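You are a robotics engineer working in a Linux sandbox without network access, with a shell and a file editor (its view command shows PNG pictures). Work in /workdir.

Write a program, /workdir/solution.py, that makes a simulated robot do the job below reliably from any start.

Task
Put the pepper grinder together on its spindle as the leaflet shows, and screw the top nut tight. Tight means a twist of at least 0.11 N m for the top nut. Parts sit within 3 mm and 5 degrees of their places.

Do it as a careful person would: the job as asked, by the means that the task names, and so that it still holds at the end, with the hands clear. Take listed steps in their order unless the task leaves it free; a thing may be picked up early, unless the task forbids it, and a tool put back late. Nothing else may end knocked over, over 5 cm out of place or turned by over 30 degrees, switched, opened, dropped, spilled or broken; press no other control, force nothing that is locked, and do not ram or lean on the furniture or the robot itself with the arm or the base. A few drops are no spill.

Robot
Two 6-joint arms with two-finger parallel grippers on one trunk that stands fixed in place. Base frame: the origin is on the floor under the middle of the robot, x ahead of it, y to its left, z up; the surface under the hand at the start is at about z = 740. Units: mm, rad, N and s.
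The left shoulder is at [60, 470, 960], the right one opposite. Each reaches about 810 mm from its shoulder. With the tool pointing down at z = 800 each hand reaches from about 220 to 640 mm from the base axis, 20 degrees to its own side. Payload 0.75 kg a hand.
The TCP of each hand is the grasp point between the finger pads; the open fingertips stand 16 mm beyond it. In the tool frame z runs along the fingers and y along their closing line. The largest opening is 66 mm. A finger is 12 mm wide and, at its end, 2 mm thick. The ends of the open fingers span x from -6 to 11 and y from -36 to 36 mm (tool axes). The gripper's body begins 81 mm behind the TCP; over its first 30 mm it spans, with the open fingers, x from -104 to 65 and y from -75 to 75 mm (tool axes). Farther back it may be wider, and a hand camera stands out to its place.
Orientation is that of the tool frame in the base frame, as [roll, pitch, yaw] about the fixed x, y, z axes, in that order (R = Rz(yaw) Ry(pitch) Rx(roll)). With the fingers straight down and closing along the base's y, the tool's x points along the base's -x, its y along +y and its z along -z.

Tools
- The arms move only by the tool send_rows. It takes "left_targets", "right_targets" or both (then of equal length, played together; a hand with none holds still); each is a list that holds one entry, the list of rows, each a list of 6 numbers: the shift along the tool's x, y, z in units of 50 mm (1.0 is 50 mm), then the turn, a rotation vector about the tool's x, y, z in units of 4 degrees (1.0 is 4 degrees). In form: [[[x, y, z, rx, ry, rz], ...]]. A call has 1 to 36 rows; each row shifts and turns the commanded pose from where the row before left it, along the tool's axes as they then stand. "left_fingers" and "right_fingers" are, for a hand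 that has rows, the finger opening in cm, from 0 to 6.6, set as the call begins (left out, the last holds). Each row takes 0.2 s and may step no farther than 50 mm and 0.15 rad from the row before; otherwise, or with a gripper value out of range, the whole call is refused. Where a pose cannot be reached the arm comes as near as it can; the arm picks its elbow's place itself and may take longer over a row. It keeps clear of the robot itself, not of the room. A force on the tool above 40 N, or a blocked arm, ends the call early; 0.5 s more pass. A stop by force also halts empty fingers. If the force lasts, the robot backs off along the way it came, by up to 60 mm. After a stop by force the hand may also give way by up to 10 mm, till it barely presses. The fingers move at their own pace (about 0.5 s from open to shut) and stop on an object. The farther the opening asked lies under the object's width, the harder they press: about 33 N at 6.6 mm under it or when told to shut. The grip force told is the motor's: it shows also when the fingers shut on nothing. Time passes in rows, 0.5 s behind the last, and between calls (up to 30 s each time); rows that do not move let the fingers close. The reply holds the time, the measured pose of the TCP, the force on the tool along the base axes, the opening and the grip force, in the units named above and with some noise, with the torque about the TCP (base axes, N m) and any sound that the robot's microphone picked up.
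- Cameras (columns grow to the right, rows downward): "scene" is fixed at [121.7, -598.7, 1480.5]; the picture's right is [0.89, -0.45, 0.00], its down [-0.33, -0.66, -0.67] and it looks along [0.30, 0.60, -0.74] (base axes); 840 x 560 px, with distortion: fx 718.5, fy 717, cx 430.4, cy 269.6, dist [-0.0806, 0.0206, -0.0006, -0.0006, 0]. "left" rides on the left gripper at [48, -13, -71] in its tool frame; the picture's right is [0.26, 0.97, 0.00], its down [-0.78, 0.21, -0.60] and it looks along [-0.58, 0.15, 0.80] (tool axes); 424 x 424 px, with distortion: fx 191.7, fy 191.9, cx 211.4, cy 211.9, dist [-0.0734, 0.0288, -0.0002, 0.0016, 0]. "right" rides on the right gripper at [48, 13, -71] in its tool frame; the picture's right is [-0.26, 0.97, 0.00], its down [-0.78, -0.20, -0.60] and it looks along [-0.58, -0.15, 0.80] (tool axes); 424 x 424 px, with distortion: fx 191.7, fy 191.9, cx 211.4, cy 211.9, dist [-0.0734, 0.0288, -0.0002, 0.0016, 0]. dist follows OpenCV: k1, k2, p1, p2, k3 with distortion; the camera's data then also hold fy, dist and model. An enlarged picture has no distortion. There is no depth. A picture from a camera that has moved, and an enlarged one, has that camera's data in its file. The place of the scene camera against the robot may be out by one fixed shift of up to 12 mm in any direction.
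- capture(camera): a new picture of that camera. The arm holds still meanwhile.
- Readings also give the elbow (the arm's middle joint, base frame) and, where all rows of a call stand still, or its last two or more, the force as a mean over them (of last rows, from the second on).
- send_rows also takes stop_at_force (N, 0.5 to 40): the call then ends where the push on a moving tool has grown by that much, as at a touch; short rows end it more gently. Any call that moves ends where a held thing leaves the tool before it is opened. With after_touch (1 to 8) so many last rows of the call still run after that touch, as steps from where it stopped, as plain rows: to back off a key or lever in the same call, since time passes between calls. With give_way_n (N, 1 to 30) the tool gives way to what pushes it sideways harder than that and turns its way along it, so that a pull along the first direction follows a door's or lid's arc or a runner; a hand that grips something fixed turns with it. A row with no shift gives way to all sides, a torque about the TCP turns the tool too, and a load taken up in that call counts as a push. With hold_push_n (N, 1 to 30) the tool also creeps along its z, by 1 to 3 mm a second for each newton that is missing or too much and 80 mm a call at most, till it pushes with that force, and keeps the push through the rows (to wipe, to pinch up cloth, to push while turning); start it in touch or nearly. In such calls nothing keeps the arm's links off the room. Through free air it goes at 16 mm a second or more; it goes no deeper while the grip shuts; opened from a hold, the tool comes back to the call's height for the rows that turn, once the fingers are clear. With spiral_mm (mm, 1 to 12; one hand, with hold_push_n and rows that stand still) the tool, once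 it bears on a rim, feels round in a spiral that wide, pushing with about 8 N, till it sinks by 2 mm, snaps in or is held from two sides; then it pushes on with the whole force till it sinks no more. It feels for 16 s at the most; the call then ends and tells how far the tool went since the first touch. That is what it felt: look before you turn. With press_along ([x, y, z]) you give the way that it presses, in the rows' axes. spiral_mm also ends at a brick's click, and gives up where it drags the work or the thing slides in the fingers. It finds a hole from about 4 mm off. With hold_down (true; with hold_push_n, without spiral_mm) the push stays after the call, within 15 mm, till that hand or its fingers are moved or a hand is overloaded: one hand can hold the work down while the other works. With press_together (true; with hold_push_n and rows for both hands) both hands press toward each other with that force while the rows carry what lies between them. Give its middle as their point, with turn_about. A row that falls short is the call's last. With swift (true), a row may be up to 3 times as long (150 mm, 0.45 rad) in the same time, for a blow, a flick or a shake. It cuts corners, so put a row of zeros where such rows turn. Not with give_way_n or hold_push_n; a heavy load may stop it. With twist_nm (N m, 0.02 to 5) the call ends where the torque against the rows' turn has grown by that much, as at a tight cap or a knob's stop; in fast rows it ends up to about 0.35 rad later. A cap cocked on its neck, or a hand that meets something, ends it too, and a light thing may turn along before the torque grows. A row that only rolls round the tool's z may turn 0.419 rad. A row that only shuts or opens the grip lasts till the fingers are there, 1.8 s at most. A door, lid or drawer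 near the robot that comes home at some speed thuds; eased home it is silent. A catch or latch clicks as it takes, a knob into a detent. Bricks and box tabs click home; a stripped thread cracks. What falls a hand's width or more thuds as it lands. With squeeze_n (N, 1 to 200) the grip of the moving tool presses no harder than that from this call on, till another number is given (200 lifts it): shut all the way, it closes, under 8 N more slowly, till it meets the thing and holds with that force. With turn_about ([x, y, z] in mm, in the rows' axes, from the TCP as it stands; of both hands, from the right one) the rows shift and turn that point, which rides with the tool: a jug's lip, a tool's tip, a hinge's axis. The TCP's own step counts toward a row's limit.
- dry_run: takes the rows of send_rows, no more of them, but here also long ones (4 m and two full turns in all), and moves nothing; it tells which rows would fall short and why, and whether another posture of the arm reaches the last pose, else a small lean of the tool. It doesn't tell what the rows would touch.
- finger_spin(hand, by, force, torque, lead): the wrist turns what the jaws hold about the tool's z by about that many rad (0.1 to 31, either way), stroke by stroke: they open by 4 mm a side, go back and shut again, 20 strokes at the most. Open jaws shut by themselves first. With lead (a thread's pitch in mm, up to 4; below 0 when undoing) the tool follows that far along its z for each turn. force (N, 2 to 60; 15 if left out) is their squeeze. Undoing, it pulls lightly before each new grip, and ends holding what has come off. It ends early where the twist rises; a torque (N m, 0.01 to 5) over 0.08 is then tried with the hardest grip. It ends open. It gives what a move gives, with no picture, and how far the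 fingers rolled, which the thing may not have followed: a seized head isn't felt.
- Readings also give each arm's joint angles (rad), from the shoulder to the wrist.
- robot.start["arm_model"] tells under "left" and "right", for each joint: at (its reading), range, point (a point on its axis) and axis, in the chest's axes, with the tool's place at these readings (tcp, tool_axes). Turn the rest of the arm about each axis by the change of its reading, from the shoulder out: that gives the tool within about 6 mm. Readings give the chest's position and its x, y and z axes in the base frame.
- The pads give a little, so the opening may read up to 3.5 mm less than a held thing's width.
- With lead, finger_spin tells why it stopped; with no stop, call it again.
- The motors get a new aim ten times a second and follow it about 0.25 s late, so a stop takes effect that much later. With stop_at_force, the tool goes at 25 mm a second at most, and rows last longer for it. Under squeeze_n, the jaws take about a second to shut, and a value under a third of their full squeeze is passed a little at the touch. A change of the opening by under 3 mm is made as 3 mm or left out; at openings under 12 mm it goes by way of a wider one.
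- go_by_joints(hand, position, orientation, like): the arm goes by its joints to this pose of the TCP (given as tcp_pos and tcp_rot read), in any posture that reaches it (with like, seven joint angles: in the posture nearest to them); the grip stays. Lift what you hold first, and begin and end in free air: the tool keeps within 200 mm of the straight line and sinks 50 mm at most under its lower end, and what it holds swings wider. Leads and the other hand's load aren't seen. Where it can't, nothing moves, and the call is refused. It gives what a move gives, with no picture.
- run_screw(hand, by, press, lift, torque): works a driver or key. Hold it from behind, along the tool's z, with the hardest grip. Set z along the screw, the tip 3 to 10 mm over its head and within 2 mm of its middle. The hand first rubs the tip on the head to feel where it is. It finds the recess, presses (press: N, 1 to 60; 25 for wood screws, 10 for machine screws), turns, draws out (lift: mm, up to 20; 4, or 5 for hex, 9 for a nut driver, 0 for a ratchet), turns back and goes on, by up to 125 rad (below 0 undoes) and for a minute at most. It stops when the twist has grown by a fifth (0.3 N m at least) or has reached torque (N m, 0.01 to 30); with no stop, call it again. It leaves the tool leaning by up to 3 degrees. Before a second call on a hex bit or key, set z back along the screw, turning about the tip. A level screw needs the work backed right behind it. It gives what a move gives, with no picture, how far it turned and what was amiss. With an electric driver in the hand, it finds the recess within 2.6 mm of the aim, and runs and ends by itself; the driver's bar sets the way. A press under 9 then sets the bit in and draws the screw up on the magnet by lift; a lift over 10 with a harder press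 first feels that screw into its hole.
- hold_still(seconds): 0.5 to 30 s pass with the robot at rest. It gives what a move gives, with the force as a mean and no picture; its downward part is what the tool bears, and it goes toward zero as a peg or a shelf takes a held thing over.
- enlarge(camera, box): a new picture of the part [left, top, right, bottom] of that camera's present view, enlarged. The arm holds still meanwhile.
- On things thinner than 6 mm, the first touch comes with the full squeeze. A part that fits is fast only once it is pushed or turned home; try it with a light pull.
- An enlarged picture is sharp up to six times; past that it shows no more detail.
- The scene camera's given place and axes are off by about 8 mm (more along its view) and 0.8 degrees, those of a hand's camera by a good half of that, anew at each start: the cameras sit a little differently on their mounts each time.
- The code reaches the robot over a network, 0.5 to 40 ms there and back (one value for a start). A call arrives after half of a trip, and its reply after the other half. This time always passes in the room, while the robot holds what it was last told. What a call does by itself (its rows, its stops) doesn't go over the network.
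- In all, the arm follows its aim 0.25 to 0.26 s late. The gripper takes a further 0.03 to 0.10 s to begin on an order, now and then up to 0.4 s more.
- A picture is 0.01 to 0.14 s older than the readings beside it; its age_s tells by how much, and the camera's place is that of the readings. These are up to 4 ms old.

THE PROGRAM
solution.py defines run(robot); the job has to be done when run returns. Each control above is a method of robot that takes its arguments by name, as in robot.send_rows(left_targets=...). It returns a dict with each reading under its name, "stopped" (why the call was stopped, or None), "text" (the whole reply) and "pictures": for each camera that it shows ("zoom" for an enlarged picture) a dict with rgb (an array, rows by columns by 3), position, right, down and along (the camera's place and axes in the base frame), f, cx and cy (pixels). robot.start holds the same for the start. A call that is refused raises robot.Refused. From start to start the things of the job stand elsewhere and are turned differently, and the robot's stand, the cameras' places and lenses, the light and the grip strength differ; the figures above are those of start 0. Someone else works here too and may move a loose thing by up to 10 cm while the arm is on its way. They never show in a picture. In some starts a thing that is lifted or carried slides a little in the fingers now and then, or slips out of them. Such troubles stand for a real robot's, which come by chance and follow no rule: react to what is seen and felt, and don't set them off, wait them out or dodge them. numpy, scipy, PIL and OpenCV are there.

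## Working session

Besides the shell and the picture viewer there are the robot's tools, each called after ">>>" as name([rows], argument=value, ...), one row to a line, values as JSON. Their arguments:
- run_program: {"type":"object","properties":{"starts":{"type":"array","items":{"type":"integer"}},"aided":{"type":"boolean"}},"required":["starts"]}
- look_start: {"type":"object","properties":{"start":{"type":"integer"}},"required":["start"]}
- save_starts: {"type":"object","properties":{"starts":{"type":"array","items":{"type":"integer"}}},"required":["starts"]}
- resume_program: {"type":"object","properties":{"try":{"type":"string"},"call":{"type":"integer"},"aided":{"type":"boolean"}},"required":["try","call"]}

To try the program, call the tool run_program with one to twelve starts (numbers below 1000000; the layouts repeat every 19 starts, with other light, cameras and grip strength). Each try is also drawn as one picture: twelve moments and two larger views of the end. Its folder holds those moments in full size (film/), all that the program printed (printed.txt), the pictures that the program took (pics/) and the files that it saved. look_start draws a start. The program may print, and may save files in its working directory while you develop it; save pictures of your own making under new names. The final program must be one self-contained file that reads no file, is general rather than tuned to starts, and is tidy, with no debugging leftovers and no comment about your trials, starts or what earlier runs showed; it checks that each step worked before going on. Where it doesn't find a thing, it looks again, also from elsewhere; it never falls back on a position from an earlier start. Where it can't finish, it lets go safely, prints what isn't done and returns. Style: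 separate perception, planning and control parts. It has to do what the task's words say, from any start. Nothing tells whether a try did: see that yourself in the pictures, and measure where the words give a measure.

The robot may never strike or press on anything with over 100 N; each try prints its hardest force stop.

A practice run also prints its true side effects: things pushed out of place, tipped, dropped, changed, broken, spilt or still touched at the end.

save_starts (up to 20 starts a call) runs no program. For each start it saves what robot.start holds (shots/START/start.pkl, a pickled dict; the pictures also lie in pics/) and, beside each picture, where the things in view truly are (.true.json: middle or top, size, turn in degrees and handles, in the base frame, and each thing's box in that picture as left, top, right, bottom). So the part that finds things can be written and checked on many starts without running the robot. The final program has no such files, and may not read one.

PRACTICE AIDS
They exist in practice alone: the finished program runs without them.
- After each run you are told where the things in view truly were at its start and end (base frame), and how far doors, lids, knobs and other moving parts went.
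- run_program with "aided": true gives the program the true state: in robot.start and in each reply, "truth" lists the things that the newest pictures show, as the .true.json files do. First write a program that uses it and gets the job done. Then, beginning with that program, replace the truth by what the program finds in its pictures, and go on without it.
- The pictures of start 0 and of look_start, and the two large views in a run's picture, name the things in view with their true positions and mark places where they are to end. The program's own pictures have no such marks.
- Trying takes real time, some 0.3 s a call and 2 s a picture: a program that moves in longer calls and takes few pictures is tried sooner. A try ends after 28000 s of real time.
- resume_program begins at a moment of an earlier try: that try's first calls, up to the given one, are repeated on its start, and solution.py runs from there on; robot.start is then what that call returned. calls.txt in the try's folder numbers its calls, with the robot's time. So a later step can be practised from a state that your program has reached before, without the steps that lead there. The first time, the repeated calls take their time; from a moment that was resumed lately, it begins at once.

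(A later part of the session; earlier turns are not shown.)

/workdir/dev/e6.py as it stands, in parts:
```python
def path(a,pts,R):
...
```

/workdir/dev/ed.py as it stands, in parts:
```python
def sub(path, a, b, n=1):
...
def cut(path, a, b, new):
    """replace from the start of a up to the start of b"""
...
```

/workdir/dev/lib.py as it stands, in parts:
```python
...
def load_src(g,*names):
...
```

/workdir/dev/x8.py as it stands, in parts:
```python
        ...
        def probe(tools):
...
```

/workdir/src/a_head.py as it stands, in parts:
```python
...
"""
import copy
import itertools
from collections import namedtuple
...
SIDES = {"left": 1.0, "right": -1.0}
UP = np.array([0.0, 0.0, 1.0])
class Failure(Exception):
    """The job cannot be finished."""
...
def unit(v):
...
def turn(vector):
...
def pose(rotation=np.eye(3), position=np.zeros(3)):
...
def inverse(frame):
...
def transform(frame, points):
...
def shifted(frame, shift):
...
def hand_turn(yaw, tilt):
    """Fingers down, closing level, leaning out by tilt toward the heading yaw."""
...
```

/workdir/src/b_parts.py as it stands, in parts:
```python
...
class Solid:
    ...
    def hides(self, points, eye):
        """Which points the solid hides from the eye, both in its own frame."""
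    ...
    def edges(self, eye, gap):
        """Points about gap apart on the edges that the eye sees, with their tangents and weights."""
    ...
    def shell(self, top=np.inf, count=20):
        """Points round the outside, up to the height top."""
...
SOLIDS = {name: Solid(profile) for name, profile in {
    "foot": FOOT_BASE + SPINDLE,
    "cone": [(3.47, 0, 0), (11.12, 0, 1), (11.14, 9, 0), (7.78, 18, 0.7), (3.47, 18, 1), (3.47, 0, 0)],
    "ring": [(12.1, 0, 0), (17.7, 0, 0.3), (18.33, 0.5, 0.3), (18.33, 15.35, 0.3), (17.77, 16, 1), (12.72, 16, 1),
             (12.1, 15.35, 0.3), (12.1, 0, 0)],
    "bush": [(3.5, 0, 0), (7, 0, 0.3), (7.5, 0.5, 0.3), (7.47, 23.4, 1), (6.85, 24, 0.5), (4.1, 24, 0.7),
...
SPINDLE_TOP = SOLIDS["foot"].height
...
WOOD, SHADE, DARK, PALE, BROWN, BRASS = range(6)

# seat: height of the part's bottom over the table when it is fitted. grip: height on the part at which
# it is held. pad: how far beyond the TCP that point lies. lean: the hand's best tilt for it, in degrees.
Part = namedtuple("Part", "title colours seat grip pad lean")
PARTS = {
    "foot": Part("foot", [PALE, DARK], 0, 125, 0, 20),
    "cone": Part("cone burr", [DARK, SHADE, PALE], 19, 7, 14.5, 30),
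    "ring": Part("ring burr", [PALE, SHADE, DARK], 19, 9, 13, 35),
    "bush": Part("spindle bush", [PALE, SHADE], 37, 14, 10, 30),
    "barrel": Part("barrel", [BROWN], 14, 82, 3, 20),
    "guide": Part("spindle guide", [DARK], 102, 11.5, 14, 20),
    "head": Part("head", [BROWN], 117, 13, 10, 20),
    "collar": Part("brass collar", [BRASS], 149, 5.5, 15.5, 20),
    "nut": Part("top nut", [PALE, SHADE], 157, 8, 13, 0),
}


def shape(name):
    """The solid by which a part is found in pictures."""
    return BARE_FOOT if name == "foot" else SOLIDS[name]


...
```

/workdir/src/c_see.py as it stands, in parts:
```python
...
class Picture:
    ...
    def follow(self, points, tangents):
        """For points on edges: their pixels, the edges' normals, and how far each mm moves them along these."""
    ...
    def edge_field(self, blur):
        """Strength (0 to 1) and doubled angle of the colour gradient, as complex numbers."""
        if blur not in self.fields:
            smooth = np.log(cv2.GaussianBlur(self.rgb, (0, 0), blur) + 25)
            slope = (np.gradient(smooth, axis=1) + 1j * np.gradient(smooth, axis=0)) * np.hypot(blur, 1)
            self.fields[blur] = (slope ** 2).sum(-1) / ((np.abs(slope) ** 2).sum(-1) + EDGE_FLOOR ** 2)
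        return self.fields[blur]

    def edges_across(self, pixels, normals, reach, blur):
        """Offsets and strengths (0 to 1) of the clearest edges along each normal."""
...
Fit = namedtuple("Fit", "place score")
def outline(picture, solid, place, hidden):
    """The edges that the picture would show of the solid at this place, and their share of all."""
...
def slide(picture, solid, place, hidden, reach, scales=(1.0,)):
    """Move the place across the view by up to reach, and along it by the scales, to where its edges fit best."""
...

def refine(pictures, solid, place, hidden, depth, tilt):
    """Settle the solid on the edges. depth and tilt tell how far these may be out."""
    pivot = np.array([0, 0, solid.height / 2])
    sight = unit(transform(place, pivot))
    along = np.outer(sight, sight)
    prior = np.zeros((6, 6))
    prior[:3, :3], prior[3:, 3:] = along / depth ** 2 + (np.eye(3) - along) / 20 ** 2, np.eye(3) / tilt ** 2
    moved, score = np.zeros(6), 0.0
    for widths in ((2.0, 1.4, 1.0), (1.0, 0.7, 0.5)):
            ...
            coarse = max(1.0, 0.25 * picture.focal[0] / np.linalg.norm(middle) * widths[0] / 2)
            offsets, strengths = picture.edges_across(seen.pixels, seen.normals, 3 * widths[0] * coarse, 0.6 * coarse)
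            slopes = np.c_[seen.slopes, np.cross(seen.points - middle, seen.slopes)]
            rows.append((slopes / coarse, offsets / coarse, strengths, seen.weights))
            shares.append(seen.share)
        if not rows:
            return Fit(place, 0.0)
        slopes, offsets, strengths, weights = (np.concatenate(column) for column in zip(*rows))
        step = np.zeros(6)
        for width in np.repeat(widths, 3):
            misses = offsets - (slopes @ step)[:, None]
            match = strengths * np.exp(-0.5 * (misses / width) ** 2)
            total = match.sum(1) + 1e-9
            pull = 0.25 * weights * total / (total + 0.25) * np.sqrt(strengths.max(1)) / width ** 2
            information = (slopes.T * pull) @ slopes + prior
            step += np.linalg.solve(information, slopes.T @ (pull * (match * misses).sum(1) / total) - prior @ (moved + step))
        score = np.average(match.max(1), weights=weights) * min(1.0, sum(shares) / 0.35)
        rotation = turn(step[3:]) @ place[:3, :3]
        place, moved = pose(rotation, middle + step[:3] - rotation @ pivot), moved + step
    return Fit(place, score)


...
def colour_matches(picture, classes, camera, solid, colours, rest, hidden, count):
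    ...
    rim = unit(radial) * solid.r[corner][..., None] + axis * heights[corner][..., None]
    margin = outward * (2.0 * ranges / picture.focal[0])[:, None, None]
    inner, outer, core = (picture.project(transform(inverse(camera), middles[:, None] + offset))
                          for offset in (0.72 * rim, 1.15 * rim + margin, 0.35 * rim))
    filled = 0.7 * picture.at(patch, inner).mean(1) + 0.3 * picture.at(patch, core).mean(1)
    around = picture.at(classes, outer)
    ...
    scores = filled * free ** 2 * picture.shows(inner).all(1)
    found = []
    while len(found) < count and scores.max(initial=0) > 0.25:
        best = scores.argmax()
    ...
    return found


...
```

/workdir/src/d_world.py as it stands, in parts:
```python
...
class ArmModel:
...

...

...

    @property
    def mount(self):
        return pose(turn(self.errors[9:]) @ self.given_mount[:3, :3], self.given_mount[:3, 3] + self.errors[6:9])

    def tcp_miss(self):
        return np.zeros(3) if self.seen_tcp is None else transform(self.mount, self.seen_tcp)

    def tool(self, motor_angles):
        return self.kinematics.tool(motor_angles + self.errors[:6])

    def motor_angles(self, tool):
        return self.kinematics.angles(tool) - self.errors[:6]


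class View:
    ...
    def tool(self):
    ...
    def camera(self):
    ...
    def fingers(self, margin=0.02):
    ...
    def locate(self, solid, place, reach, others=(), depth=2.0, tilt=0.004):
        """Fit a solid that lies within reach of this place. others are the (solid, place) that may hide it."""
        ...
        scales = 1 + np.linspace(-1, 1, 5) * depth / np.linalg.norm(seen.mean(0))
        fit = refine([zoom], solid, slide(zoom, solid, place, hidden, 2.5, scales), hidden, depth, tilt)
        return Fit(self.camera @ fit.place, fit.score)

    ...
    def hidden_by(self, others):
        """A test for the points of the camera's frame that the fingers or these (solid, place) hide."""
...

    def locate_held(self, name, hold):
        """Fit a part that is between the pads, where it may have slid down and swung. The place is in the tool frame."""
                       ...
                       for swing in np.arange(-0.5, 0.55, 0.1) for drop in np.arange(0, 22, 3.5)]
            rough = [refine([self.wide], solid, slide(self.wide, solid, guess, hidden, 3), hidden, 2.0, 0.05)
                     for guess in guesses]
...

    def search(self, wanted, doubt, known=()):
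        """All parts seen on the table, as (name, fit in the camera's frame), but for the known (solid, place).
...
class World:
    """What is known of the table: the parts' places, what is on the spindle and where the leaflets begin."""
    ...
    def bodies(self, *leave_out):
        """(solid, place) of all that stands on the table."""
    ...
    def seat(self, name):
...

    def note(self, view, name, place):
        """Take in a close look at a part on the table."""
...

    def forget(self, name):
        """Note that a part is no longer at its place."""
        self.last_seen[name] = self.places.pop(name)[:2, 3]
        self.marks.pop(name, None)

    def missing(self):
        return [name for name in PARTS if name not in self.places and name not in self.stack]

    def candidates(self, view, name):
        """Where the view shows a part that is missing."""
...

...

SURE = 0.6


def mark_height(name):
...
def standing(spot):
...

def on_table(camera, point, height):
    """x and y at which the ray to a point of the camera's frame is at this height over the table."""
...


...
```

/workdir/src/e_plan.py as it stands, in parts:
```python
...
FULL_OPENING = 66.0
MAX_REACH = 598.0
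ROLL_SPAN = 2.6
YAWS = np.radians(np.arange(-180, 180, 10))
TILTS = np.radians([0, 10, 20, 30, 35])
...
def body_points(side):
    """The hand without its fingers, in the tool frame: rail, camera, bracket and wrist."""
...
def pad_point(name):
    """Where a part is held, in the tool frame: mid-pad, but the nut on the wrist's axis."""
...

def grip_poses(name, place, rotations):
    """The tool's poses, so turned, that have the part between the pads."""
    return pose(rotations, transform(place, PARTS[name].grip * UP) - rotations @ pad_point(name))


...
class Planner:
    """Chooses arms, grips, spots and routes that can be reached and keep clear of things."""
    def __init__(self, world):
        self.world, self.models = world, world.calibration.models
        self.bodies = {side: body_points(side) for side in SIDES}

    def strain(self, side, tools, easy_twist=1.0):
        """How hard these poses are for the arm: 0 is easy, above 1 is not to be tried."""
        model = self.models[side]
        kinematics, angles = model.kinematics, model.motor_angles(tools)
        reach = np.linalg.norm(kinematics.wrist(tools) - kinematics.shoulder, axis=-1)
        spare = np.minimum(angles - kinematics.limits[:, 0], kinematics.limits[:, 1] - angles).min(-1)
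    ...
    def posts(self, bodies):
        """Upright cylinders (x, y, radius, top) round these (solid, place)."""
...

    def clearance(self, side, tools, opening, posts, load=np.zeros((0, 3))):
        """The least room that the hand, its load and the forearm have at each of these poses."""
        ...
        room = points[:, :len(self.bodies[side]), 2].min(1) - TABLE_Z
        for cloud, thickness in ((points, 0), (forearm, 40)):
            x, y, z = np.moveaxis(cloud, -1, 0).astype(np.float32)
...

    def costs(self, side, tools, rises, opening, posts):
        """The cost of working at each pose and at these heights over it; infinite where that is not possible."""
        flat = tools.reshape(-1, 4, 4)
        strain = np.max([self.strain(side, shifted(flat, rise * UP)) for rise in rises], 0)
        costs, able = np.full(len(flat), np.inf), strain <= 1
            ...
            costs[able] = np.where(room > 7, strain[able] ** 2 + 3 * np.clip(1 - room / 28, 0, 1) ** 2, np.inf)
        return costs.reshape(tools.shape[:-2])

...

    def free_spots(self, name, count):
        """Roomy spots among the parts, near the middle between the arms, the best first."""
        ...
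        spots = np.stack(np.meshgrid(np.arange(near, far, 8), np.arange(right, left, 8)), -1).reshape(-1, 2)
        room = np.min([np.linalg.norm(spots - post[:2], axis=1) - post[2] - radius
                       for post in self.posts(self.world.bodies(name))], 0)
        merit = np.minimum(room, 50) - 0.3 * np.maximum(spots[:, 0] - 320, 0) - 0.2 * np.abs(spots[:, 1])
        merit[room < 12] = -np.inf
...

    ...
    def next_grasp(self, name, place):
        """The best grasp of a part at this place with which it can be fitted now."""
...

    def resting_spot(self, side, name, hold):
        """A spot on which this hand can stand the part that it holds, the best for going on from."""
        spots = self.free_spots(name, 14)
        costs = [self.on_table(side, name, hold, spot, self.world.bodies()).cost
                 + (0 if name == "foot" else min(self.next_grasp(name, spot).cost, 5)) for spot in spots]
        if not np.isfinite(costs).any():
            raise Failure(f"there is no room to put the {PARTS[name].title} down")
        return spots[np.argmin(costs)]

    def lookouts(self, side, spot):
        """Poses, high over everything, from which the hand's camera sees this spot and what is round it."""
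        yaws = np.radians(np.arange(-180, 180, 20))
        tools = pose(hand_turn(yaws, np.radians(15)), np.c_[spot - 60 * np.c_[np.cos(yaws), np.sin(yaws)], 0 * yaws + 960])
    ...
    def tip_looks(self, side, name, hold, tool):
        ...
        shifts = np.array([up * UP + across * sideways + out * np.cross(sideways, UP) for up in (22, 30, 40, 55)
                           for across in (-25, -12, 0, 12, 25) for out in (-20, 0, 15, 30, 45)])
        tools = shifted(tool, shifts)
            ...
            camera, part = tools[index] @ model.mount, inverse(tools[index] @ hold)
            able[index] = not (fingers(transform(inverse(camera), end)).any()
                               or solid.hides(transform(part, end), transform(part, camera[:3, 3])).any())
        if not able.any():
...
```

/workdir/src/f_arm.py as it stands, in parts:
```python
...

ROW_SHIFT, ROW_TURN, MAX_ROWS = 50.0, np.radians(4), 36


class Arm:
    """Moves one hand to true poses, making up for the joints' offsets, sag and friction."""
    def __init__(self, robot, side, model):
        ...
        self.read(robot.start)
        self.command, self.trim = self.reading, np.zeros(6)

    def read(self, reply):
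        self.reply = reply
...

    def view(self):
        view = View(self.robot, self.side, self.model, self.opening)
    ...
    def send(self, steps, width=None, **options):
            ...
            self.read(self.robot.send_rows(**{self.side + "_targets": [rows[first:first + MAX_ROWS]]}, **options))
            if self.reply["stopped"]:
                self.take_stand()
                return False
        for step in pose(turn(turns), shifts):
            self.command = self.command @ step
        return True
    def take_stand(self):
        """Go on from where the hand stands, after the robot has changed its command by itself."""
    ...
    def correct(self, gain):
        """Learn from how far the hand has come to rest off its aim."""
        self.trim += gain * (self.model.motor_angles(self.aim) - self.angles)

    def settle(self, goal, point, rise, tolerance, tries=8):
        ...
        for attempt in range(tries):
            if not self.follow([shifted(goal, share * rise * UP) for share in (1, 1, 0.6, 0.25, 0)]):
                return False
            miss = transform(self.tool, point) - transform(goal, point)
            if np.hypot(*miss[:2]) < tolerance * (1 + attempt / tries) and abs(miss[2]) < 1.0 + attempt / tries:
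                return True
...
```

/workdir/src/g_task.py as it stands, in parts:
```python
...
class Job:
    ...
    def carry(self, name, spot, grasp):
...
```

```bash
cd /workdir; for r in 024_start0 024_start1 024_start4 024_start11 025_start7 025_start9; do echo == $r; awk '/PICKED/{p=$3" "$4" "$6} / lower rows/{l=$0; n++} /let_go rows/{if(l){print p, n, l; l=""; n=0}}' runs/$r/out.txt | sed 's/  */ /g' | cut -c1-150; done; grep -A14 "ENTER barrel True" runs/024_start4/out.txt | cut -c1-150
```

```text
== 024_start0
cone right 20 7 195 r lower rows 1 [ 357.67 -120.28 830.28] miss [-0.05 -0.23 -0.97] [-0.2 0.1 -0.1] F [-0. -1. 5.] op 20.9
ring right 35 10 264 r lower rows 2 [ 363.76 -121.66 779.69] miss [-1.7 -1.2 -1.66] [-0.3 0.3 0.1] F [-6. -5. 4.] op 34.5
bush left 30 2 304 l lower rows 3 [ 359.41 -118.46 916.82] miss [ 2.69 -4.1 19.73] [-2.2 -1.1 0.1] F [ 4. -6. 14.] op 13.0
barrel right 20 9 348 r lower rows 4 [ 359.11 -112.85 858.6 ] miss [1.12 2.92 6.61] [ 1. -0.4 -0.4] F [-2. 0. 10.] op 49.6
guide right 20 5 388 r lower rows 1 [ 355.94 -120.26 867.9 ] miss [-0.08 -0.31 -1.95] [-0.1 0.4 -0.3] F [-2. -2. 4.] op 47.9
head right 20 1 430 r lower rows 3 [ 359.52 -116.07 917.28] miss [ 3.09 3.7 10.66] [ 1.4 -1. -0.1] F [ 2. 2. 16.] op 48.5
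collar left 35 7 482 l lower rows 1 [ 356.05 -112.5 912.23] miss [ 1.23 -1.3 2.92] [-0.5 -0.3 0.1] F [ 1. -1. 9.] op 18.7
== 024_start1
cone right 30 9 191 r lower rows 3 [290.15 -51.27 788.43] miss [ 0.47 -0.31 -0.12] [-0.1 0.3 -0. ] F [-0. 1. 3.] op 20.0
ring left 35 10 238 l lower rows 2 [281.61 -41.93 780.33] miss [-0.8 1.26 -2.05] [0.3 0.2 0. ] F [-1. 3. 5.] op 34.3
bush left 30 9 289 l lower rows 1 [288.84 -42.43 802.04] miss [-0.2 0.2 -0.29] [ 0. 0.1 -0.1] F [-0. 0. 5.] op 13.1
barrel left 20 10 331 l lower rows 4 [290.85 -49.18 858.34] miss [ 2.75 -2.81 8.93] [-1.4 -0.4 0.3] F [-0. -1. 11.] op 50.4
guide right 20 1 368 r lower rows 3 [289.57 -43.9 919.99] miss [2.13 3.2 9.52] [ 1.1 -0.5 -0.1] F [ 0. 1. 13.] op 47.6
head left 20 1 411 l lower rows 3 [288.96 -47.14 917.43] miss [ 1.25 -2.22 11.82] [-1.3 -0.7 -0.1] F [ 1. -1. 10.] op 49.5
collar right 20 1 447 r lower rows 3 [286.64 -47.79 912.77] miss [-0.17 0.17 0.33] [-0.1 -0.1 -0. ] F [1. 2. 5.] op 18.6
== 024_start4
cone left 30 1 195 l lower rows 4 [326.11 46.13 915.55] miss [ 1.34 -1.42 10.7 ] [-0.8 -1. -0. ] F [ 0. -2. 9.] op 21.2
ring left 35 10 240 l lower rows 1 [325.12 46.61 788.61] miss [ 0.2 0.42 -0.01] [ 0.1 -0.2 0. ] F [-1. 1. 4.] op 35.0
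bush right 30 1 277 r lower rows 4 [326.11 46.44 919.12] miss [1.57 2.61 8.62] [ 0.9 -0.5 0.2] F [ 2. 5. 12.] op 13.3
barrel left 20 10 322 l lower rows 3 [329.21 48.31 843.44] miss [-0.39 0.08 0.46] [-0.1 0.1 -0.1] F [-0. -2. 5.] op 50.7
guide right 20 1 368 r lower rows 3 [325.11 40.08 921.58] miss [ 1.76 1.38 12.94] [ 1.2 -0.7 -0.1] F [-0. -1. 10.] op 45.7
head left 20 1 406 l lower rows 3 [330.1 47.99 919.56] miss [ 2.13 -3.28 11.06] [-1.2 -0.8 -0.1] F [-2. 3. 12.] op 50.8
collar right 20 2 450 r lower rows 1 [325.21 40.49 908.88] miss [-0.21 -1.73 -1.43] [-0.3 0.1 -0.1] F [ -7. -12. -0.] op 18.9
== 024_start11
cone left 30 9 200 l lower rows 3 [334.37 5.06 787.91] miss [0.62 1.05 0.5 ] [-0.1 -0.3 0.1] F [ 2. -3. 4.] op 21.2
ring right 35 10 244 r lower rows 2 [332.81 6.53 788.65] miss [0.49 2.3 7.48] [ 0.3 -0.5 0.4] F [-3. -2. 11.] op 34.2
bush left 30 9 292 l lower rows 1 [338.86 5.98 799.68] miss [-0.86 1.35 -2.09] [ 0.1 0.1 -0.1] F [-3. 3. 3.] op 13.0
barrel left 20 10 335 l lower rows 4 [339.66 2.98 841.77] miss [ 0.68 0.13 -0.42] [0.2 0.1 0.1] F [ 2. -2. 4.] op 50.8
guide right 20 1 376 r lower rows 3 [338.52 5.03 918.25] miss [ 2.31 2.4 10.95] [ 1.4 -0.9 0.2] F [ 3. 6. 12.] op 46.1
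head left 20 3 423 l lower rows 3 [338.78 3.83 882.02] miss [-0.04 0.27 0.34] [0.2 0. 0.1] F [ 2. -2. 4.] op 50.8
collar left 20 5 468 l lower rows 1 [338.21 6.07 913.76] miss [ 0.98 -0.15 2.33] [-0.2 -0.2 0.1] F [-1. 4. 10.] op 18.8
== 025_start7
cone left 20 1 189 l lower rows 3 [319.87 38.05 914.72] miss [ 1.69 -3.59 11.07] [-1.3 -0.9 0.2] F [ 1. -2. 14.] op 21.4
ring left 35 10 239 l lower rows 1 [310.6 41.71 779.09] miss [-0.27 2.46 -1.77] [ 0.4 0. -0.1] F [-2. 5. 5.] op 34.4
bush right 30 1 280 r lower rows 4 [318.95 39.6 919.85] miss [ 1.83 3.75 11.79] [ 1.2 -0.8 0.1] F [ 0. 4. 13.] op 13.9
barrel left 20 11 327 l lower rows 1 [321.4 37.21 840.03] miss [ 0.11 0.94 -2.18] [ 0.4 -0.1 -0.2] F [-3. 4. 2.] op 49.4
guide right 20 1 371 r lower rows 3 [320.67 37.22 920.12] miss [ 1.4 1.84 12.27] [ 1.4 -0.8 0.1] F [-3. -5. 11.] op 46.4
head left 20 2 418 l lower rows 4 [320.46 38.97 896.27] miss [ 1.26 -0.99 4.39] [-0.3 -0.2 -0.3] F [-1. -0. 10.] op 50.4
collar left 20 1 457 l lower rows 2 [318.18 41.55 911.79] miss [-0.24 0.05 0.63] [0.1 0.1 0.2] F [ 2. -2. 4.] op 18.7
== 025_start9
cone right 30 1 197 r lower rows 4 [393.77 -95.49 914.07] miss [3.57 3.57 9.03] [ 0.9 -0.9 0.4] F [ 2. 4. 12.] op 20.9
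ring left 35 10 246 l lower rows 2 [394.54 -98.55 780.59] miss [-1.24 0.26 -1.35] [ 0.1 -0.2 0. ] F [ 1. -2. 4.] op 34.7
bush right 30 7 289 r lower rows 2 [ 398.31 -102.57 825.06] miss [ 0.87 -0.34 0.57] [-0.1 -0. -0.3] F [2. 1. 5.] op 13.2
312   ENTER barrel True
313       l lower rows 4 [329.81  49.23 976.84] miss [0.2  1.   6.17] [-0.6 -0.5  0.1] F [-3.  4.  0.] op 50.7
314       l lower rows 4 [330.21  48.15 962.43] miss [ 0.6  -0.09  3.06] [-0.4 -0.2  0.2] F [ 1. -0.  4.] op 50.7
315       l lower rows 4 [329.38  48.19 947.11] miss [-0.23 -0.05  0.91] [-0.   0.1 -0.1] F [ 0. -1.  3.] op 50.7
316       l lower rows 4 [330.58  48.14 932.35] miss [ 0.97 -0.1   0.6 ] [-0.  -0.2  0.2] F [ 0. -1.  4.] op 50.7
317       l lower rows 4 [330.3   48.68 917.4 ] miss [0.69 0.44 0.29] [ 0.2 -0.1  0.1] F [ 1. -1.  4.] op 50.7
318       l lower rows 4 [329.33  48.61 902.2 ] miss [-0.28  0.37 -0.08] [ 0.1 -0.  -0.1] F [ 1. -0.  4.] op 50.7
319       l lower rows 4 [329.04  47.89 887.93] miss [-0.57 -0.35  0.69] [-0.1  0.   0. ] F [ 0. -1.  4.] op 50.7
320       l lower rows 4 [329.    47.1  873.09] miss [-0.61 -1.14  0.44] [-0.3  0.1 -0.1] F [ 1. -2.  4.] op 50.7
321       l lower rows 4 [329.53  48.21 857.55] miss [-0.08 -0.03 -0.36] [0.  0.  0.2] F [ 0. -1.  4.] op 50.7
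322       l lower rows 3 [329.21  48.31 843.44] miss [-0.39  0.08  0.46] [-0.1  0.1 -0.1] F [-0. -2.  5.] op 50.7
323       l let_go rows 2 [329.56  49.17 842.61] miss [ 0.19  0.89 -0.65] [ 0.2 -0.1 -0.1] F [ 1. -1.  3.] op 65.6
324       l let_go rows 8 [330.25  50.92 936.04] miss [  0.88   2.63 -17.44] [1.8 0.8 0.3] F [ 2. -1. -7.] op 65.6
326     locate check_seat barrel 0.73 [328.21  48.91 803.41] d [-0.79  0.05  1.91] tilt 0.6
326 SEAT barrel ([331.0, 45.0, 801.0], 0) ([331.0, 45.0, 823.0], 0)
```

```bash
cd /workdir; for r in 024_start4 025_start7; do grep -B7 -A2 "ENTER \(cone\|bush\|guide\|head\) True" runs/$r/out.txt | grep -v "locate\|hold\|let_go" | sed 's/  */ /g' | cut -c1-120; done
```

```text
188 l enter rows 2 [324.39 46.94 929.32] miss [-0.38 -0.61 1.64] [-0.5 -0. 0.1] F [ 4. -10. 1.] op 21.2
189 l enter rows 1 [324.47 46.6 928.42] miss [-0.31 -0.95 2.74] [-0.6 -0.1 0.1] F [ 3. -10. 1.] op 21.2
190 l enter rows 1 [324.56 46.49 928.02] miss [-0.21 -1.05 4.34] [-0.7 -0.1 0.2] F [ 3. -9. 2.] op 21.2
191 l enter rows 1 [324.57 47.05 925.8 ] miss [-0.2 -0.5 4.12] [-0.7 -0.1 0.1] F [ 3. -8. 1.] op 21.2
192 l enter rows 1 [324.66 46.84 924.67] miss [-0.12 -0.71 4.99] [-0.8 -0.1 0.1] F [ 2. -6. 2.] op 21.2
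193 l enter rows 1 [324.35 47.01 923.87] miss [-0.42 -0.54 6.19] [-0.9 -0.1 0. ] F [ 3. -6. 2.] op 21.2
194 l enter rows 1 [324.33 46.68 922.66] miss [-0.44 -0.87 6.98] [-1. -0.2 -0. ] F [ 2. -6. 3.] op 21.2
194 ENTER cone True
195 l lower rows 4 [326.11 46.13 915.55] miss [ 1.34 -1.42 10.7 ] [-0.8 -1. -0. ] F [ 0. -2. 9.] op 21.2
196 heard: thud
--
270 r settle rows 5 [325.36 43.32 934.32] miss [ 0.85 -0.51 0.91] [-0.2 -0. -0.1] F [1. 2. 4.] op 13.3
271 r settle rows 5 [324.66 43.72 933.63] miss [ 0.16 -0.1 0.22] [-0.2 -0. -0.1] F [2. 2. 5.] op 13.3
274 r enter rows 2 [324.97 44.25 930.62] miss [0.43 0.42 0.22] [-0.3 -0.1 0. ] F [2. 1. 5.] op 13.3
275 r enter rows 1 [324.87 44.35 928.62] miss [0.33 0.52 0.22] [-0.3 0. -0. ] F [1. 1. 5.] op 13.3
276 r enter rows 2 [324.59 43.89 924.92] miss [ 0.05 0.06 -1.48] [-0.3 0. -0. ] F [2. 3. 4.] op 13.3
276 ENTER bush True
277 r lower rows 4 [326.11 46.44 919.12] miss [1.57 2.61 8.62] [ 0.9 -0.5 0.2] F [ 2. 5. 12.] op 13.3
--
361 r enter rows 1 [324.11 39.28 936.27] miss [0.76 0.58 6.98] [ 0.8 -0.3 0. ] F [2. 5. 4.] op 45.7
362 r enter rows 1 [323.91 39.21 934.56] miss [0.56 0.5 7.27] [ 0.8 -0.4 0. ] F [3. 5. 2.] op 45.7
363 r enter rows 1 [323.7 38.92 933.46] miss [0.35 0.21 8.17] [ 0.8 -0.3 -0.1] F [2. 5. 3.] op 45.7
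364 r enter rows 2 [323.89 39.23 933.05] miss [0.54 0.53 9.76] [ 0.9 -0.4 -0. ] F [1. 2. 5.] op 45.7
365 r enter rows 1 [323.77 38.48 930.83] miss [ 0.42 -0.23 9.54] [ 1. -0.4 -0. ] F [1. 1. 4.] op 45.7
366 r enter rows 2 [324.06 38.99 929.82] miss [ 0.71 0.29 10.53] [ 1.1 -0.5 -0. ] F [1. 2. 4.] op 45.7
367 r enter rows 2 [323.94 39.11 927.71] miss [ 0.6 0.41 10.42] [ 1.1 -0.5 -0. ] F [2. 2. 4.] op 45.7
367 ENTER guide True
368 r lower rows 3 [325.11 40.08 921.58] miss [ 1.76 1.38 12.94] [ 1.2 -0.7 -0.1] F [-0. -1. 10.] op 45.7
--
401 l enter rows 2 [327.24 51.3 932.07] miss [-0.73 0.02 1.39] [-0.3 -0.2 -0.2] F [ 1. -1. 4.] op 50.8
402 l enter rows 2 [327.93 51.36 930.35] miss [-0.03 0.09 1.68] [-0.4 -0.3 -0.2] F [ 0. -1. 4.] op 50.8
403 l enter rows 2 [327.97 51.21 928.39] miss [ 0.01 -0.06 1.72] [-0.3 -0.4 -0.2] F [ 0. -1. 4.] op 50.8
404 l enter rows 2 [327.91 51.09 926.69] miss [-0.06 -0.18 2.02] [-0.3 -0.4 -0.3] F [ 0. -2. 5.] op 50.8
405 l enter rows 2 [327.95 51.02 924.04] miss [-0.02 -0.25 1.36] [-0.3 -0.1 -0.1] F [-2. 4. 2.] op 50.8
405 ENTER head True
406 l lower rows 3 [330.1 47.99 919.56] miss [ 2.13 -3.28 11.06] [-1.2 -0.8 -0.1] F [-2. 3. 12.] op 50.8
184 l enter rows 2 [318.21 41.35 926.8 ] miss [ 0.03 -0.29 0.72] [-0. -0.2 0. ] F [ 1. -2. 5.] op 21.4
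185 l enter rows 1 [318.23 41.66 925.72] miss [0.05 0.02 1.63] [-0.1 -0.2 0. ] F [ 1. -2. 4.] op 21.4
186 l enter rows 1 [318.56 41.37 922.82] miss [ 0.38 -0.27 0.73] [-0. -0.2 -0.1] F [ 0. -1. 4.] op 21.4
187 l enter rows 1 [318.16 41.67 921.71] miss [-0.02 0.04 1.63] [-0. -0.2 -0.1] F [ 1. -2. 5.] op 21.4
188 l enter rows 1 [318.49 41.38 919.02] miss [ 0.31 -0.25 0.94] [-0. -0.2 -0.1] F [ 2. -2. 4.] op 21.4
188 ENTER cone True
189 l lower rows 3 [319.87 38.05 914.72] miss [ 1.69 -3.59 11.07] [-1.3 -0.9 0.2] F [ 1. -2. 14.] op 21.4
--
275 r enter rows 2 [316.8 36.47 931.83] miss [-0.32 0.62 1.79] [ 0.2 0.1 -0.1] F [2. 3. 5.] op 13.9
276 r enter rows 1 [316.91 36.46 929.74] miss [-0.21 0.61 1.69] [ 0.2 0.1 -0.1] F [-0. 4. 5.] op 13.9
277 r enter rows 1 [316.61 36.45 927.84] miss [-0.5 0.6 1.79] [ 0.2 0.1 -0.1] F [1. 3. 6.] op 13.9
278 r enter rows 1 [316.72 36.44 926.04] miss [-0.4 0.58 2. ] [ 0.2 0.1 -0.1] F [1. 3. 4.] op 13.9
279 r enter rows 1 [316.32 36.13 923.75] miss [-0.79 0.27 1.7 ] [ 0.2 0.1 -0.1] F [2. 2. 5.] op 13.9
279 ENTER bush True
280 r lower rows 4 [318.95 39.6 919.85] miss [ 1.83 3.75 11.79] [ 1.2 -0.8 0.1] F [ 0. 4. 13.] op 13.9
--
364 r enter rows 2 [319.61 35.74 932.38] miss [0.34 0.37 2.61] [ 0.4 -0.2 0. ] F [ 4. 10. 3.] op 46.6
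365 r enter rows 2 [319.3 35.15 930.58] miss [ 0.03 -0.23 2.82] [ 0.3 -0.1 0. ] F [3. 8. 1.] op 46.6
366 r enter rows 1 [319.33 35.33 929.18] miss [ 0.06 -0.05 3.42] [ 0.5 -0.2 0. ] F [4. 8. 4.] op 46.6
367 r enter rows 1 [319.14 35.62 928.49] miss [-0.13 0.24 4.72] [ 0.5 -0.2 0. ] F [3. 8. 3.] op 46.6
368 r enter rows 2 [319.55 35.81 927.59] miss [0.28 0.43 5.83] [ 0.6 -0.3 0. ] F [3. 5. 5.] op 46.6
369 r enter rows 2 [319.66 35.5 926.99] miss [0.39 0.12 7.23] [ 0.7 -0.3 -0. ] F [2. 4. 5.] op 46.6
370 r enter rows 1 [319.66 35.59 926.19] miss [0.4 0.21 8.43] [ 0.8 -0.4 -0. ] F [2. 4. 5.] op 46.6
370 ENTER guide True
371 r lower rows 3 [320.67 37.22 920.12] miss [ 1.4 1.84 12.27] [ 1.4 -0.8 0.1] F [-3. -5. 11.] op 46.4
--
412 l enter rows 2 [319.14 40.89 929.44] miss [-0.05 0.93 0.26] [-0. -0.1 0. ] F [ 1. -2. 5.] op 50.4
413 l enter rows 1 [319.05 40.7 927.75] miss [-0.14 0.74 0.56] [-0. -0.1 0. ] F [ 2. -1. 4.] op 50.4
414 l enter rows 1 [319.26 40.3 925.75] miss [0.07 0.35 0.57] [-0. -0.1 0. ] F [ 1. -2. 5.] op 50.4
415 l enter rows 1 [319.48 40.22 924.18] miss [0.29 0.27 0.99] [-0.1 -0.2 0.1] F [ 2. -2. 4.] op 50.4
416 l enter rows 1 [319.39 40.43 922.18] miss [0.2 0.48 1. ] [-0.1 -0.2 0.1] F [ 2. -3. 5.] op 50.4
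416 ENTER head True
417 l lower rows 3 [319.59 40.27 906.95] miss [0.4 0.31 0.16] [ 0.1 -0.1 0.1] F [ 1. -2. 4.] op 50.4
418 l lower rows 4 [320.46 38.97 896.27] miss [ 1.26 -0.99 4.39] [-0.3 -0.2 -0.3] F [-1. -0. 10.] op 50.4
```

```bash
cd /workdir; cp -r src src_bak_025; python3 - <<'E'
import sys; sys.path.insert(0,'dev')
from ed import *
# ---- parts
cut('src/b_parts.py','# seat: height of','def shape(','''# seat: height of the part's bottom over the table when it is fitted. grip: height on the part at which
# it is held. pad: how far beyond the TCP that point lies. lean: the hand's best tilt for it, in degrees.
# play: how far it may slide down in the fingers and still be safe to carry.
Part = namedtuple("Part", "title colours seat grip pad lean play")
PARTS = {
    "foot": Part("foot", [PALE, DARK], 0, 125, 0, 20, 20),
    "cone": Part("cone burr", [DARK, SHADE, PALE], 19, 7, 14.5, 30, 3),
    "ring": Part("ring burr", [PALE, SHADE, DARK], 19, 9, 13, 35, 6),
    "bush": Part("spindle bush", [PALE, SHADE], 37, 14, 10, 30, 6),
    "barrel": Part("barrel", [BROWN], 14, 82, 3, 20, 10),
    "guide": Part("spindle guide", [DARK], 102, 11.5, 14, 20, 3),
    "head": Part("head", [BROWN], 117, 13, 10, 20, 6),
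    "collar": Part("brass collar", [BRASS], 149, 5.5, 15.5, 20, 2.5),
    "nut": Part("top nut", [PALE, SHADE], 157, 8, 13, 0, 3.5),
}
RING_TOP = PARTS["ring"].seat + SOLIDS["ring"].height


''')
# ---- views
cut('src/d_world.py','    def locate_held(','    def search(','''    def locate_among(self, solid, guesses, others=(), plausible=lambda place: True):
        """Fit a solid that is most likely at the first of these places, but may be at any."""
        fit = self.locate(solid, guesses[0], 2, others, tilt=0.02)
        if fit.score > SURE:
            return fit
        hidden, to_camera = self.hidden_by(others), inverse(self.camera)
        rough = [refine(self.wide, solid, slide(self.wide, solid, to_camera @ guess, hidden, 3), hidden, 2.0, 0.05)
                 for guess in guesses[1:]]
        places = [self.camera @ each.place for each in sorted(rough, key=lambda each: -each.score)]
        close = [self.locate(solid, place, 2, others, tilt=0.05) for place in list(filter(plausible, places))[:3]]
        return max([fit] + [each for each in close if each.score > fit.score + 0.05], key=lambda each: each.score)

    def locate_held(self, name, hold):
        """Fit a part between the pads, where it may have slid down and swung. The place is in the tool frame."""
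        pad, down, to_tool = pad_point(name), -self.tool[2, :3] * [1, 0, 1], inverse(self.tool)
        holds = [pose(turn([0, swing, 0]), pad + drop * down) @ shifted(hold, -pad)
                 for swing in np.arange(-0.5, 0.55, 0.1) for drop in np.arange(0, 22, 3.5)]
        fit = self.locate_among(shape(name), self.tool @ np.array([hold, *holds]),
                                plausible=lambda place: abs(grip_point(name, to_tool @ place)[1]) < 2.5)
        return Fit(to_tool @ fit.place, fit.score)

    def locate_threaded(self, name, seat, others):
        """Fit a part that is on the spindle: on its seat, or hanging anywhere over it."""
        rises = np.arange(0, SPINDLE_TOP - PARTS[name].seat, 4.0)
        fit = self.locate(SOLIDS[name], seat, 4, others)
        guesses = [fit.place] + [shifted(seat, rise * UP) for rise in rises]
        return self.locate_among(SOLIDS[name], guesses, others, lambda place: off_axis(place, seat) < 6)

''')
sub('src/d_world.py','refine([zoom], solid,','refine(zoom, solid,',2)
sub('src/d_world.py','refine([self.wide], solid,','refine(self.wide, solid,')
sub('src/d_world.py','''        found = []
        for name, solid, fit in sorted(close''','''        self.zooms, self.wide.fields = [], {}
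        found = []
        for name, solid, fit in sorted(close''')
cut('src/c_see.py','def refine(','        step = np.zeros(6)','''def refine(picture, solid, place, hidden, depth, tilt):
    """Settle the solid on the edges. depth and tilt tell how far these may be out."""
    pivot = solid.middle
    sight = unit(transform(place, pivot))
    along = np.outer(sight, sight)
    prior = np.zeros((6, 6))
    prior[:3, :3], prior[3:, 3:] = along / depth ** 2 + (np.eye(3) - along) / 20 ** 2, np.eye(3) / tilt ** 2
    moved, score = np.zeros(6), 0.0
    for widths in ((2.0, 1.4, 1.0), (1.0, 0.7, 0.5)):
        middle, seen = transform(place, pivot), outline(picture, solid, place, hidden)
        if len(seen.points) < 8:
            return Fit(place, 0.0)
        coarse = max(1.0, 0.25 * picture.focal[0] / np.linalg.norm(middle) * widths[0] / 2)
        offsets, strengths = picture.edges_across(seen.pixels, seen.normals, 3 * widths[0] * coarse, 0.6 * coarse)
        slopes = np.c_[seen.slopes, np.cross(seen.points - middle, seen.slopes)] / coarse
        offsets, weights = offsets / coarse, seen.weights
''')
sub('src/c_see.py','min(1.0, sum(shares) / 0.35)','min(1.0, seen.share / 0.35)')
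sub('src/c_see.py','* np.hypot(blur, 1)\n            self.fields','* float(np.hypot(blur, 1))\n            self.fields')
cut('src/d_world.py','    def note(self','    def forget(','')
sub('src/d_world.py','''        self.marks.pop(name, None)
''','')
sub('src/d_world.py','''    def missing(self):
''','''    def next_part(self):
        """The part that goes onto the spindle next; None when all are on."""
        return next((name for name in list(PARTS)[1:] if name not in self.stack), None)

    def missing(self):
''')
sub('src/d_world.py','''    def candidates(self''','''    def take_in(self, name, place):
        """Note where a part is seen on the spindle. True if that is on its seat, or for the nut on its way there."""
        seated = name == "nut" or place[2, 3] - self.seat(name)[2, 3] < SEAT_TOLERANCE
        if seated:
            self.stack.append(name)
        else:
            self.places[name] = place
        return seated

    def candidates(self''')
sub('src/d_world.py','SURE = 0.6\n','SURE = 0.6\nSEAT_TOLERANCE = 3.8\n')
sub('src/d_world.py','def on_table(camera','''def off_axis(place, foot):
    return np.linalg.norm(place[:2, 3] - foot[:2, 3])


def on_table(camera''')
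# ---- planning
sub('src/e_plan.py','''def grip_poses(name, place, rotations):
    """The tool's poses, so turned, that have the part between the pads."""
    return pose(rotations, transform(place, PARTS[name].grip * UP) - rotations @ pad_point(name))''','''def grip_point(name, place):
    return transform(place, PARTS[name].grip * UP)


def grip_poses(name, place, rotations):
    """The tool's poses, so turned, that have the part between the pads."""
    return pose(rotations, grip_point(name, place) - rotations @ pad_point(name))''')
sub('src/e_plan.py','''        self.bodies = {side: body_points(side) for side in SIDES}
''','''        self.bodies = {side: body_points(side) for side in SIDES}
        self.shunned = {side: [] for side in SIDES}

    def shun(self, side, tool):
        """Prefer other poses from now on to those like this one, at which something went wrong."""
        self.shunned[side].append(tool)
''')
sub('src/e_plan.py','''        for cloud, thickness in''','''        room = np.minimum(room, self.room_to_trunk(side, tools))
        for cloud, thickness in''')
sub('src/e_plan.py','''    def clearance(self''','''    def room_to_trunk(self, side, tools):
        """How far the hand is, by the robot's own reckoning, from the trunk and the shoulders' stands."""
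        model = self.models[side]
        commands = shifted(model.kinematics.tool(model.motor_angles(tools)), -model.reading_offset)
        x, y, z = np.moveaxis(self.bodies[side] @ commands[:, :3, :3].transpose(0, 2, 1) + commands[:, None, :3, 3], -1, 0)
        shoulder = np.abs(model.kinematics.shoulder)
        stands = np.hypot(x - shoulder[0], np.abs(y) - shoulder[1]) - STAND_RADIUS
        return np.minimum(np.maximum(x - TRUNK_FRONT, z - TRUNK_TOP), np.maximum(stands, z - shoulder[2])).min(1)

    def clearance(self''')
sub('src/e_plan.py','MAX_REACH = 598.0\n','MAX_REACH = 598.0\nTRUNK_FRONT, TRUNK_TOP, STAND_RADIUS = 176.0, 845.0, 125.0\n')
sub('src/e_plan.py','''        return costs.reshape(tools.shape[:-2])''','''        for tool in self.shunned[side]:
            near = np.linalg.norm(flat[:, :3, 3] - tool[:3, 3], axis=1) < 90
            costs += 2 * (near & (np.linalg.norm(flat[:, :3, :3] - tool[:3, :3], axis=(1, 2)) < 0.55))
        return costs.reshape(tools.shape[:-2])''')
sub('src/e_plan.py','''        flat = tools.reshape(-1, 4, 4)
''','')
sub('src/e_plan.py','return costs.reshape(tools.shape[:-2])','return costs')
s=open('src/e_plan.py').read().replace('flat','tools'); open('src/e_plan.py','w').write(s)
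cut('src/e_plan.py','    def resting_spot(','    def lookouts(','''    def resting_spot(self, side, name, hold):
        """A spot on which this hand can stand the part that it holds: near where it came from and good to go on from."""
        world, home = self.world, standing(self.world.last_seen[name])
        spots = self.free_spots(name, 14) + [home] * bool(self.room_at(name, home[None, :2, 3]) > 5)
        costs = [self.on_table(side, name, hold, spot, world.bodies()).cost + off_axis(spot, home) / 100
                 + (0 if name == "foot" or "foot" not in world.places else min(self.next_grasp(name, spot).cost, 5))
                 for spot in spots]
        if not np.isfinite(costs).any():
            raise Failure(f"there is no room to put the {PARTS[name].title} down")
        return spots[np.argmin(costs)]

''')
sub('src/e_plan.py','''        room = np.min([np.linalg.norm(spots - post[:2], axis=1) - post[2] - radius
                       for post in self.posts(self.world.bodies(name))], 0)
''','''        room = self.room_at(name, spots)
''')
sub('src/e_plan.py','''    def free_spots(self''','''    def room_at(self, name, spots):
        """How far the part would be from the nearest other thing at each of these spots."""
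        gaps = [np.linalg.norm(spots - post[:2], axis=1) - post[2] for post in self.posts(self.world.bodies(name))]
        return np.min(gaps + [self.world.wall - spots[:, 0]], 0) - SOLIDS[name].radius

    def free_spots(self''')
sub('src/e_plan.py','''            able[index] = not (fingers(transform(inverse(camera), end)).any()
                               or solid.hides(transform(part, end), transform(part, camera[:3, 3])).any())''','''            seen = transform(inverse(camera), end)
            able[index] = not (fingers(seen).any() or (np.abs(seen[:, :2]) > 1.05 * seen[:, 2:]).any()
                               or solid.hides(transform(part, end), transform(part, camera[:3, 3])).any())''')
sub('src/e_plan.py','for across in (-25, -12, 0, 12, 25) for out in (-20, 0, 15, 30, 45)])','for across in (-40, -25, -12, 0, 12, 25, 40) for out in (-40, -20, 0, 15, 30, 45)])')
# ---- control
sub('src/f_arm.py','''        self.command, self.trim = self.reading, np.zeros(6)

    def read(''','''        self.take_stand()
        self.part, self.hold = None, None

    def read(''')
sub('src/f_arm.py','''            if self.reply["stopped"]:
                self.take_stand()
''','''            fell_short = "out of reach" in self.reply["text"]
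            if fell_short:
                self.stay()
            if fell_short or self.reply["stopped"]:
                self.take_stand()
''')
sub('src/f_arm.py','''    @property
    def roll(self)''','''    def stay(self):
        """Bring the robot's command back to where the hand is, after rows that it could not follow."""
        position, orientation, like = (self.reply[self.side + key] for key in ("_tcp_pos", "_tcp_rot", "_joint angles"))
        with contextlib.suppress(self.robot.Refused):
            self.robot.go_by_joints(hand=self.side, position=position, orientation=orientation, like=like)

    @property
    def roll(self)''')
sub('src/a_head.py','import copy\n','import contextlib\nimport copy\n')
sub('src/f_arm.py','''        self.trim += gain * (self.model.motor_angles(self.aim) - self.angles)''','''        self.trim = np.clip(self.trim + gain * (self.model.motor_angles(self.aim) - self.angles), -MAX_TRIM, MAX_TRIM)''')
sub('src/f_arm.py','''0.25, 0)]):
                return False''','''0.25, 0)]):
                return False
            if self.push > BLOCKED:
                return False''')
sub('src/f_arm.py','ROW_SHIFT, ROW_TURN, MAX_ROWS = 50.0, np.radians(4), 36\n','ROW_SHIFT, ROW_TURN, MAX_ROWS = 50.0, np.radians(4), 36\nMAX_TRIM = 0.07\nTOUCH, BLOCKED = 9.0, 16.0\n')
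sub('src/f_arm.py','''    def view(self):''','''    @property
    def load(self):
        """Points round what the hand holds, in the tool frame."""
        return transform(self.hold, SOLIDS[self.part].shell()) if self.part else np.zeros((0, 3))

    @property
    def bottom(self):
        """Where the middle of the held part's bottom is."""
        return transform(self.tool, self.hold[:3, 3])

    def view(self):''')
E
python3 - <<'E'
import sys; sys.path.insert(0,'/workdir/dev')
from lib import *
load_src(globals())
import re
start=pickle.load(open('/workdir/runs/026_start14/log.pkl','rb'))['start']
W=World(start); P=Planner(W)
print(W.calibration.models['right'].reading_offset, W.calibration.models['right'].kinematics.shoulder)
R=pickle.load(open('/workdir/runs/026_start14/probe.pkl','rb')); xs=np.arange(380,110,-8); out={}
for side,y,tilt,yaw,z,t in R:
    m=re.search(r"\(row (\d+): (.*?); short by ([\d.]+)",t)
    if m and 'body' in m[2]:
        x=xs[int(m[1])-1]+float(m[3])
        out.setdefault(y,[]).append(round(float(P.room_to_trunk('right',pose(hand_turn(np.radians(yaw),np.radians(tilt)),[x,y,z])[None])[0])))
print(out)
E
```

```text
[-0.08  1.11 -0.45] [  59.9 -469.9  960. ]
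{-400: [-3, -25, -32, 28, -21, -31, -40, 2, -33, -34, -22, -36, -37, -22, -9, -17, -37, -22, 0, -14, -19, 28, -15, -35, -19, 28, -5, -12, -33, 7, -36], -250: [-5, 23, -6, -3, -7, -7, 0, 13, 0, 31, -11, 36, -6, 4], -100: [-6, 23, -5, -3, -7, -11, -11, 0, 13, 0, 30, -11, 36, -7, 4], 0: [-8, 23, -5, -3, -7, -14, -6, -12, 0, 13, 0, 29, -11, 36, 3]}
```

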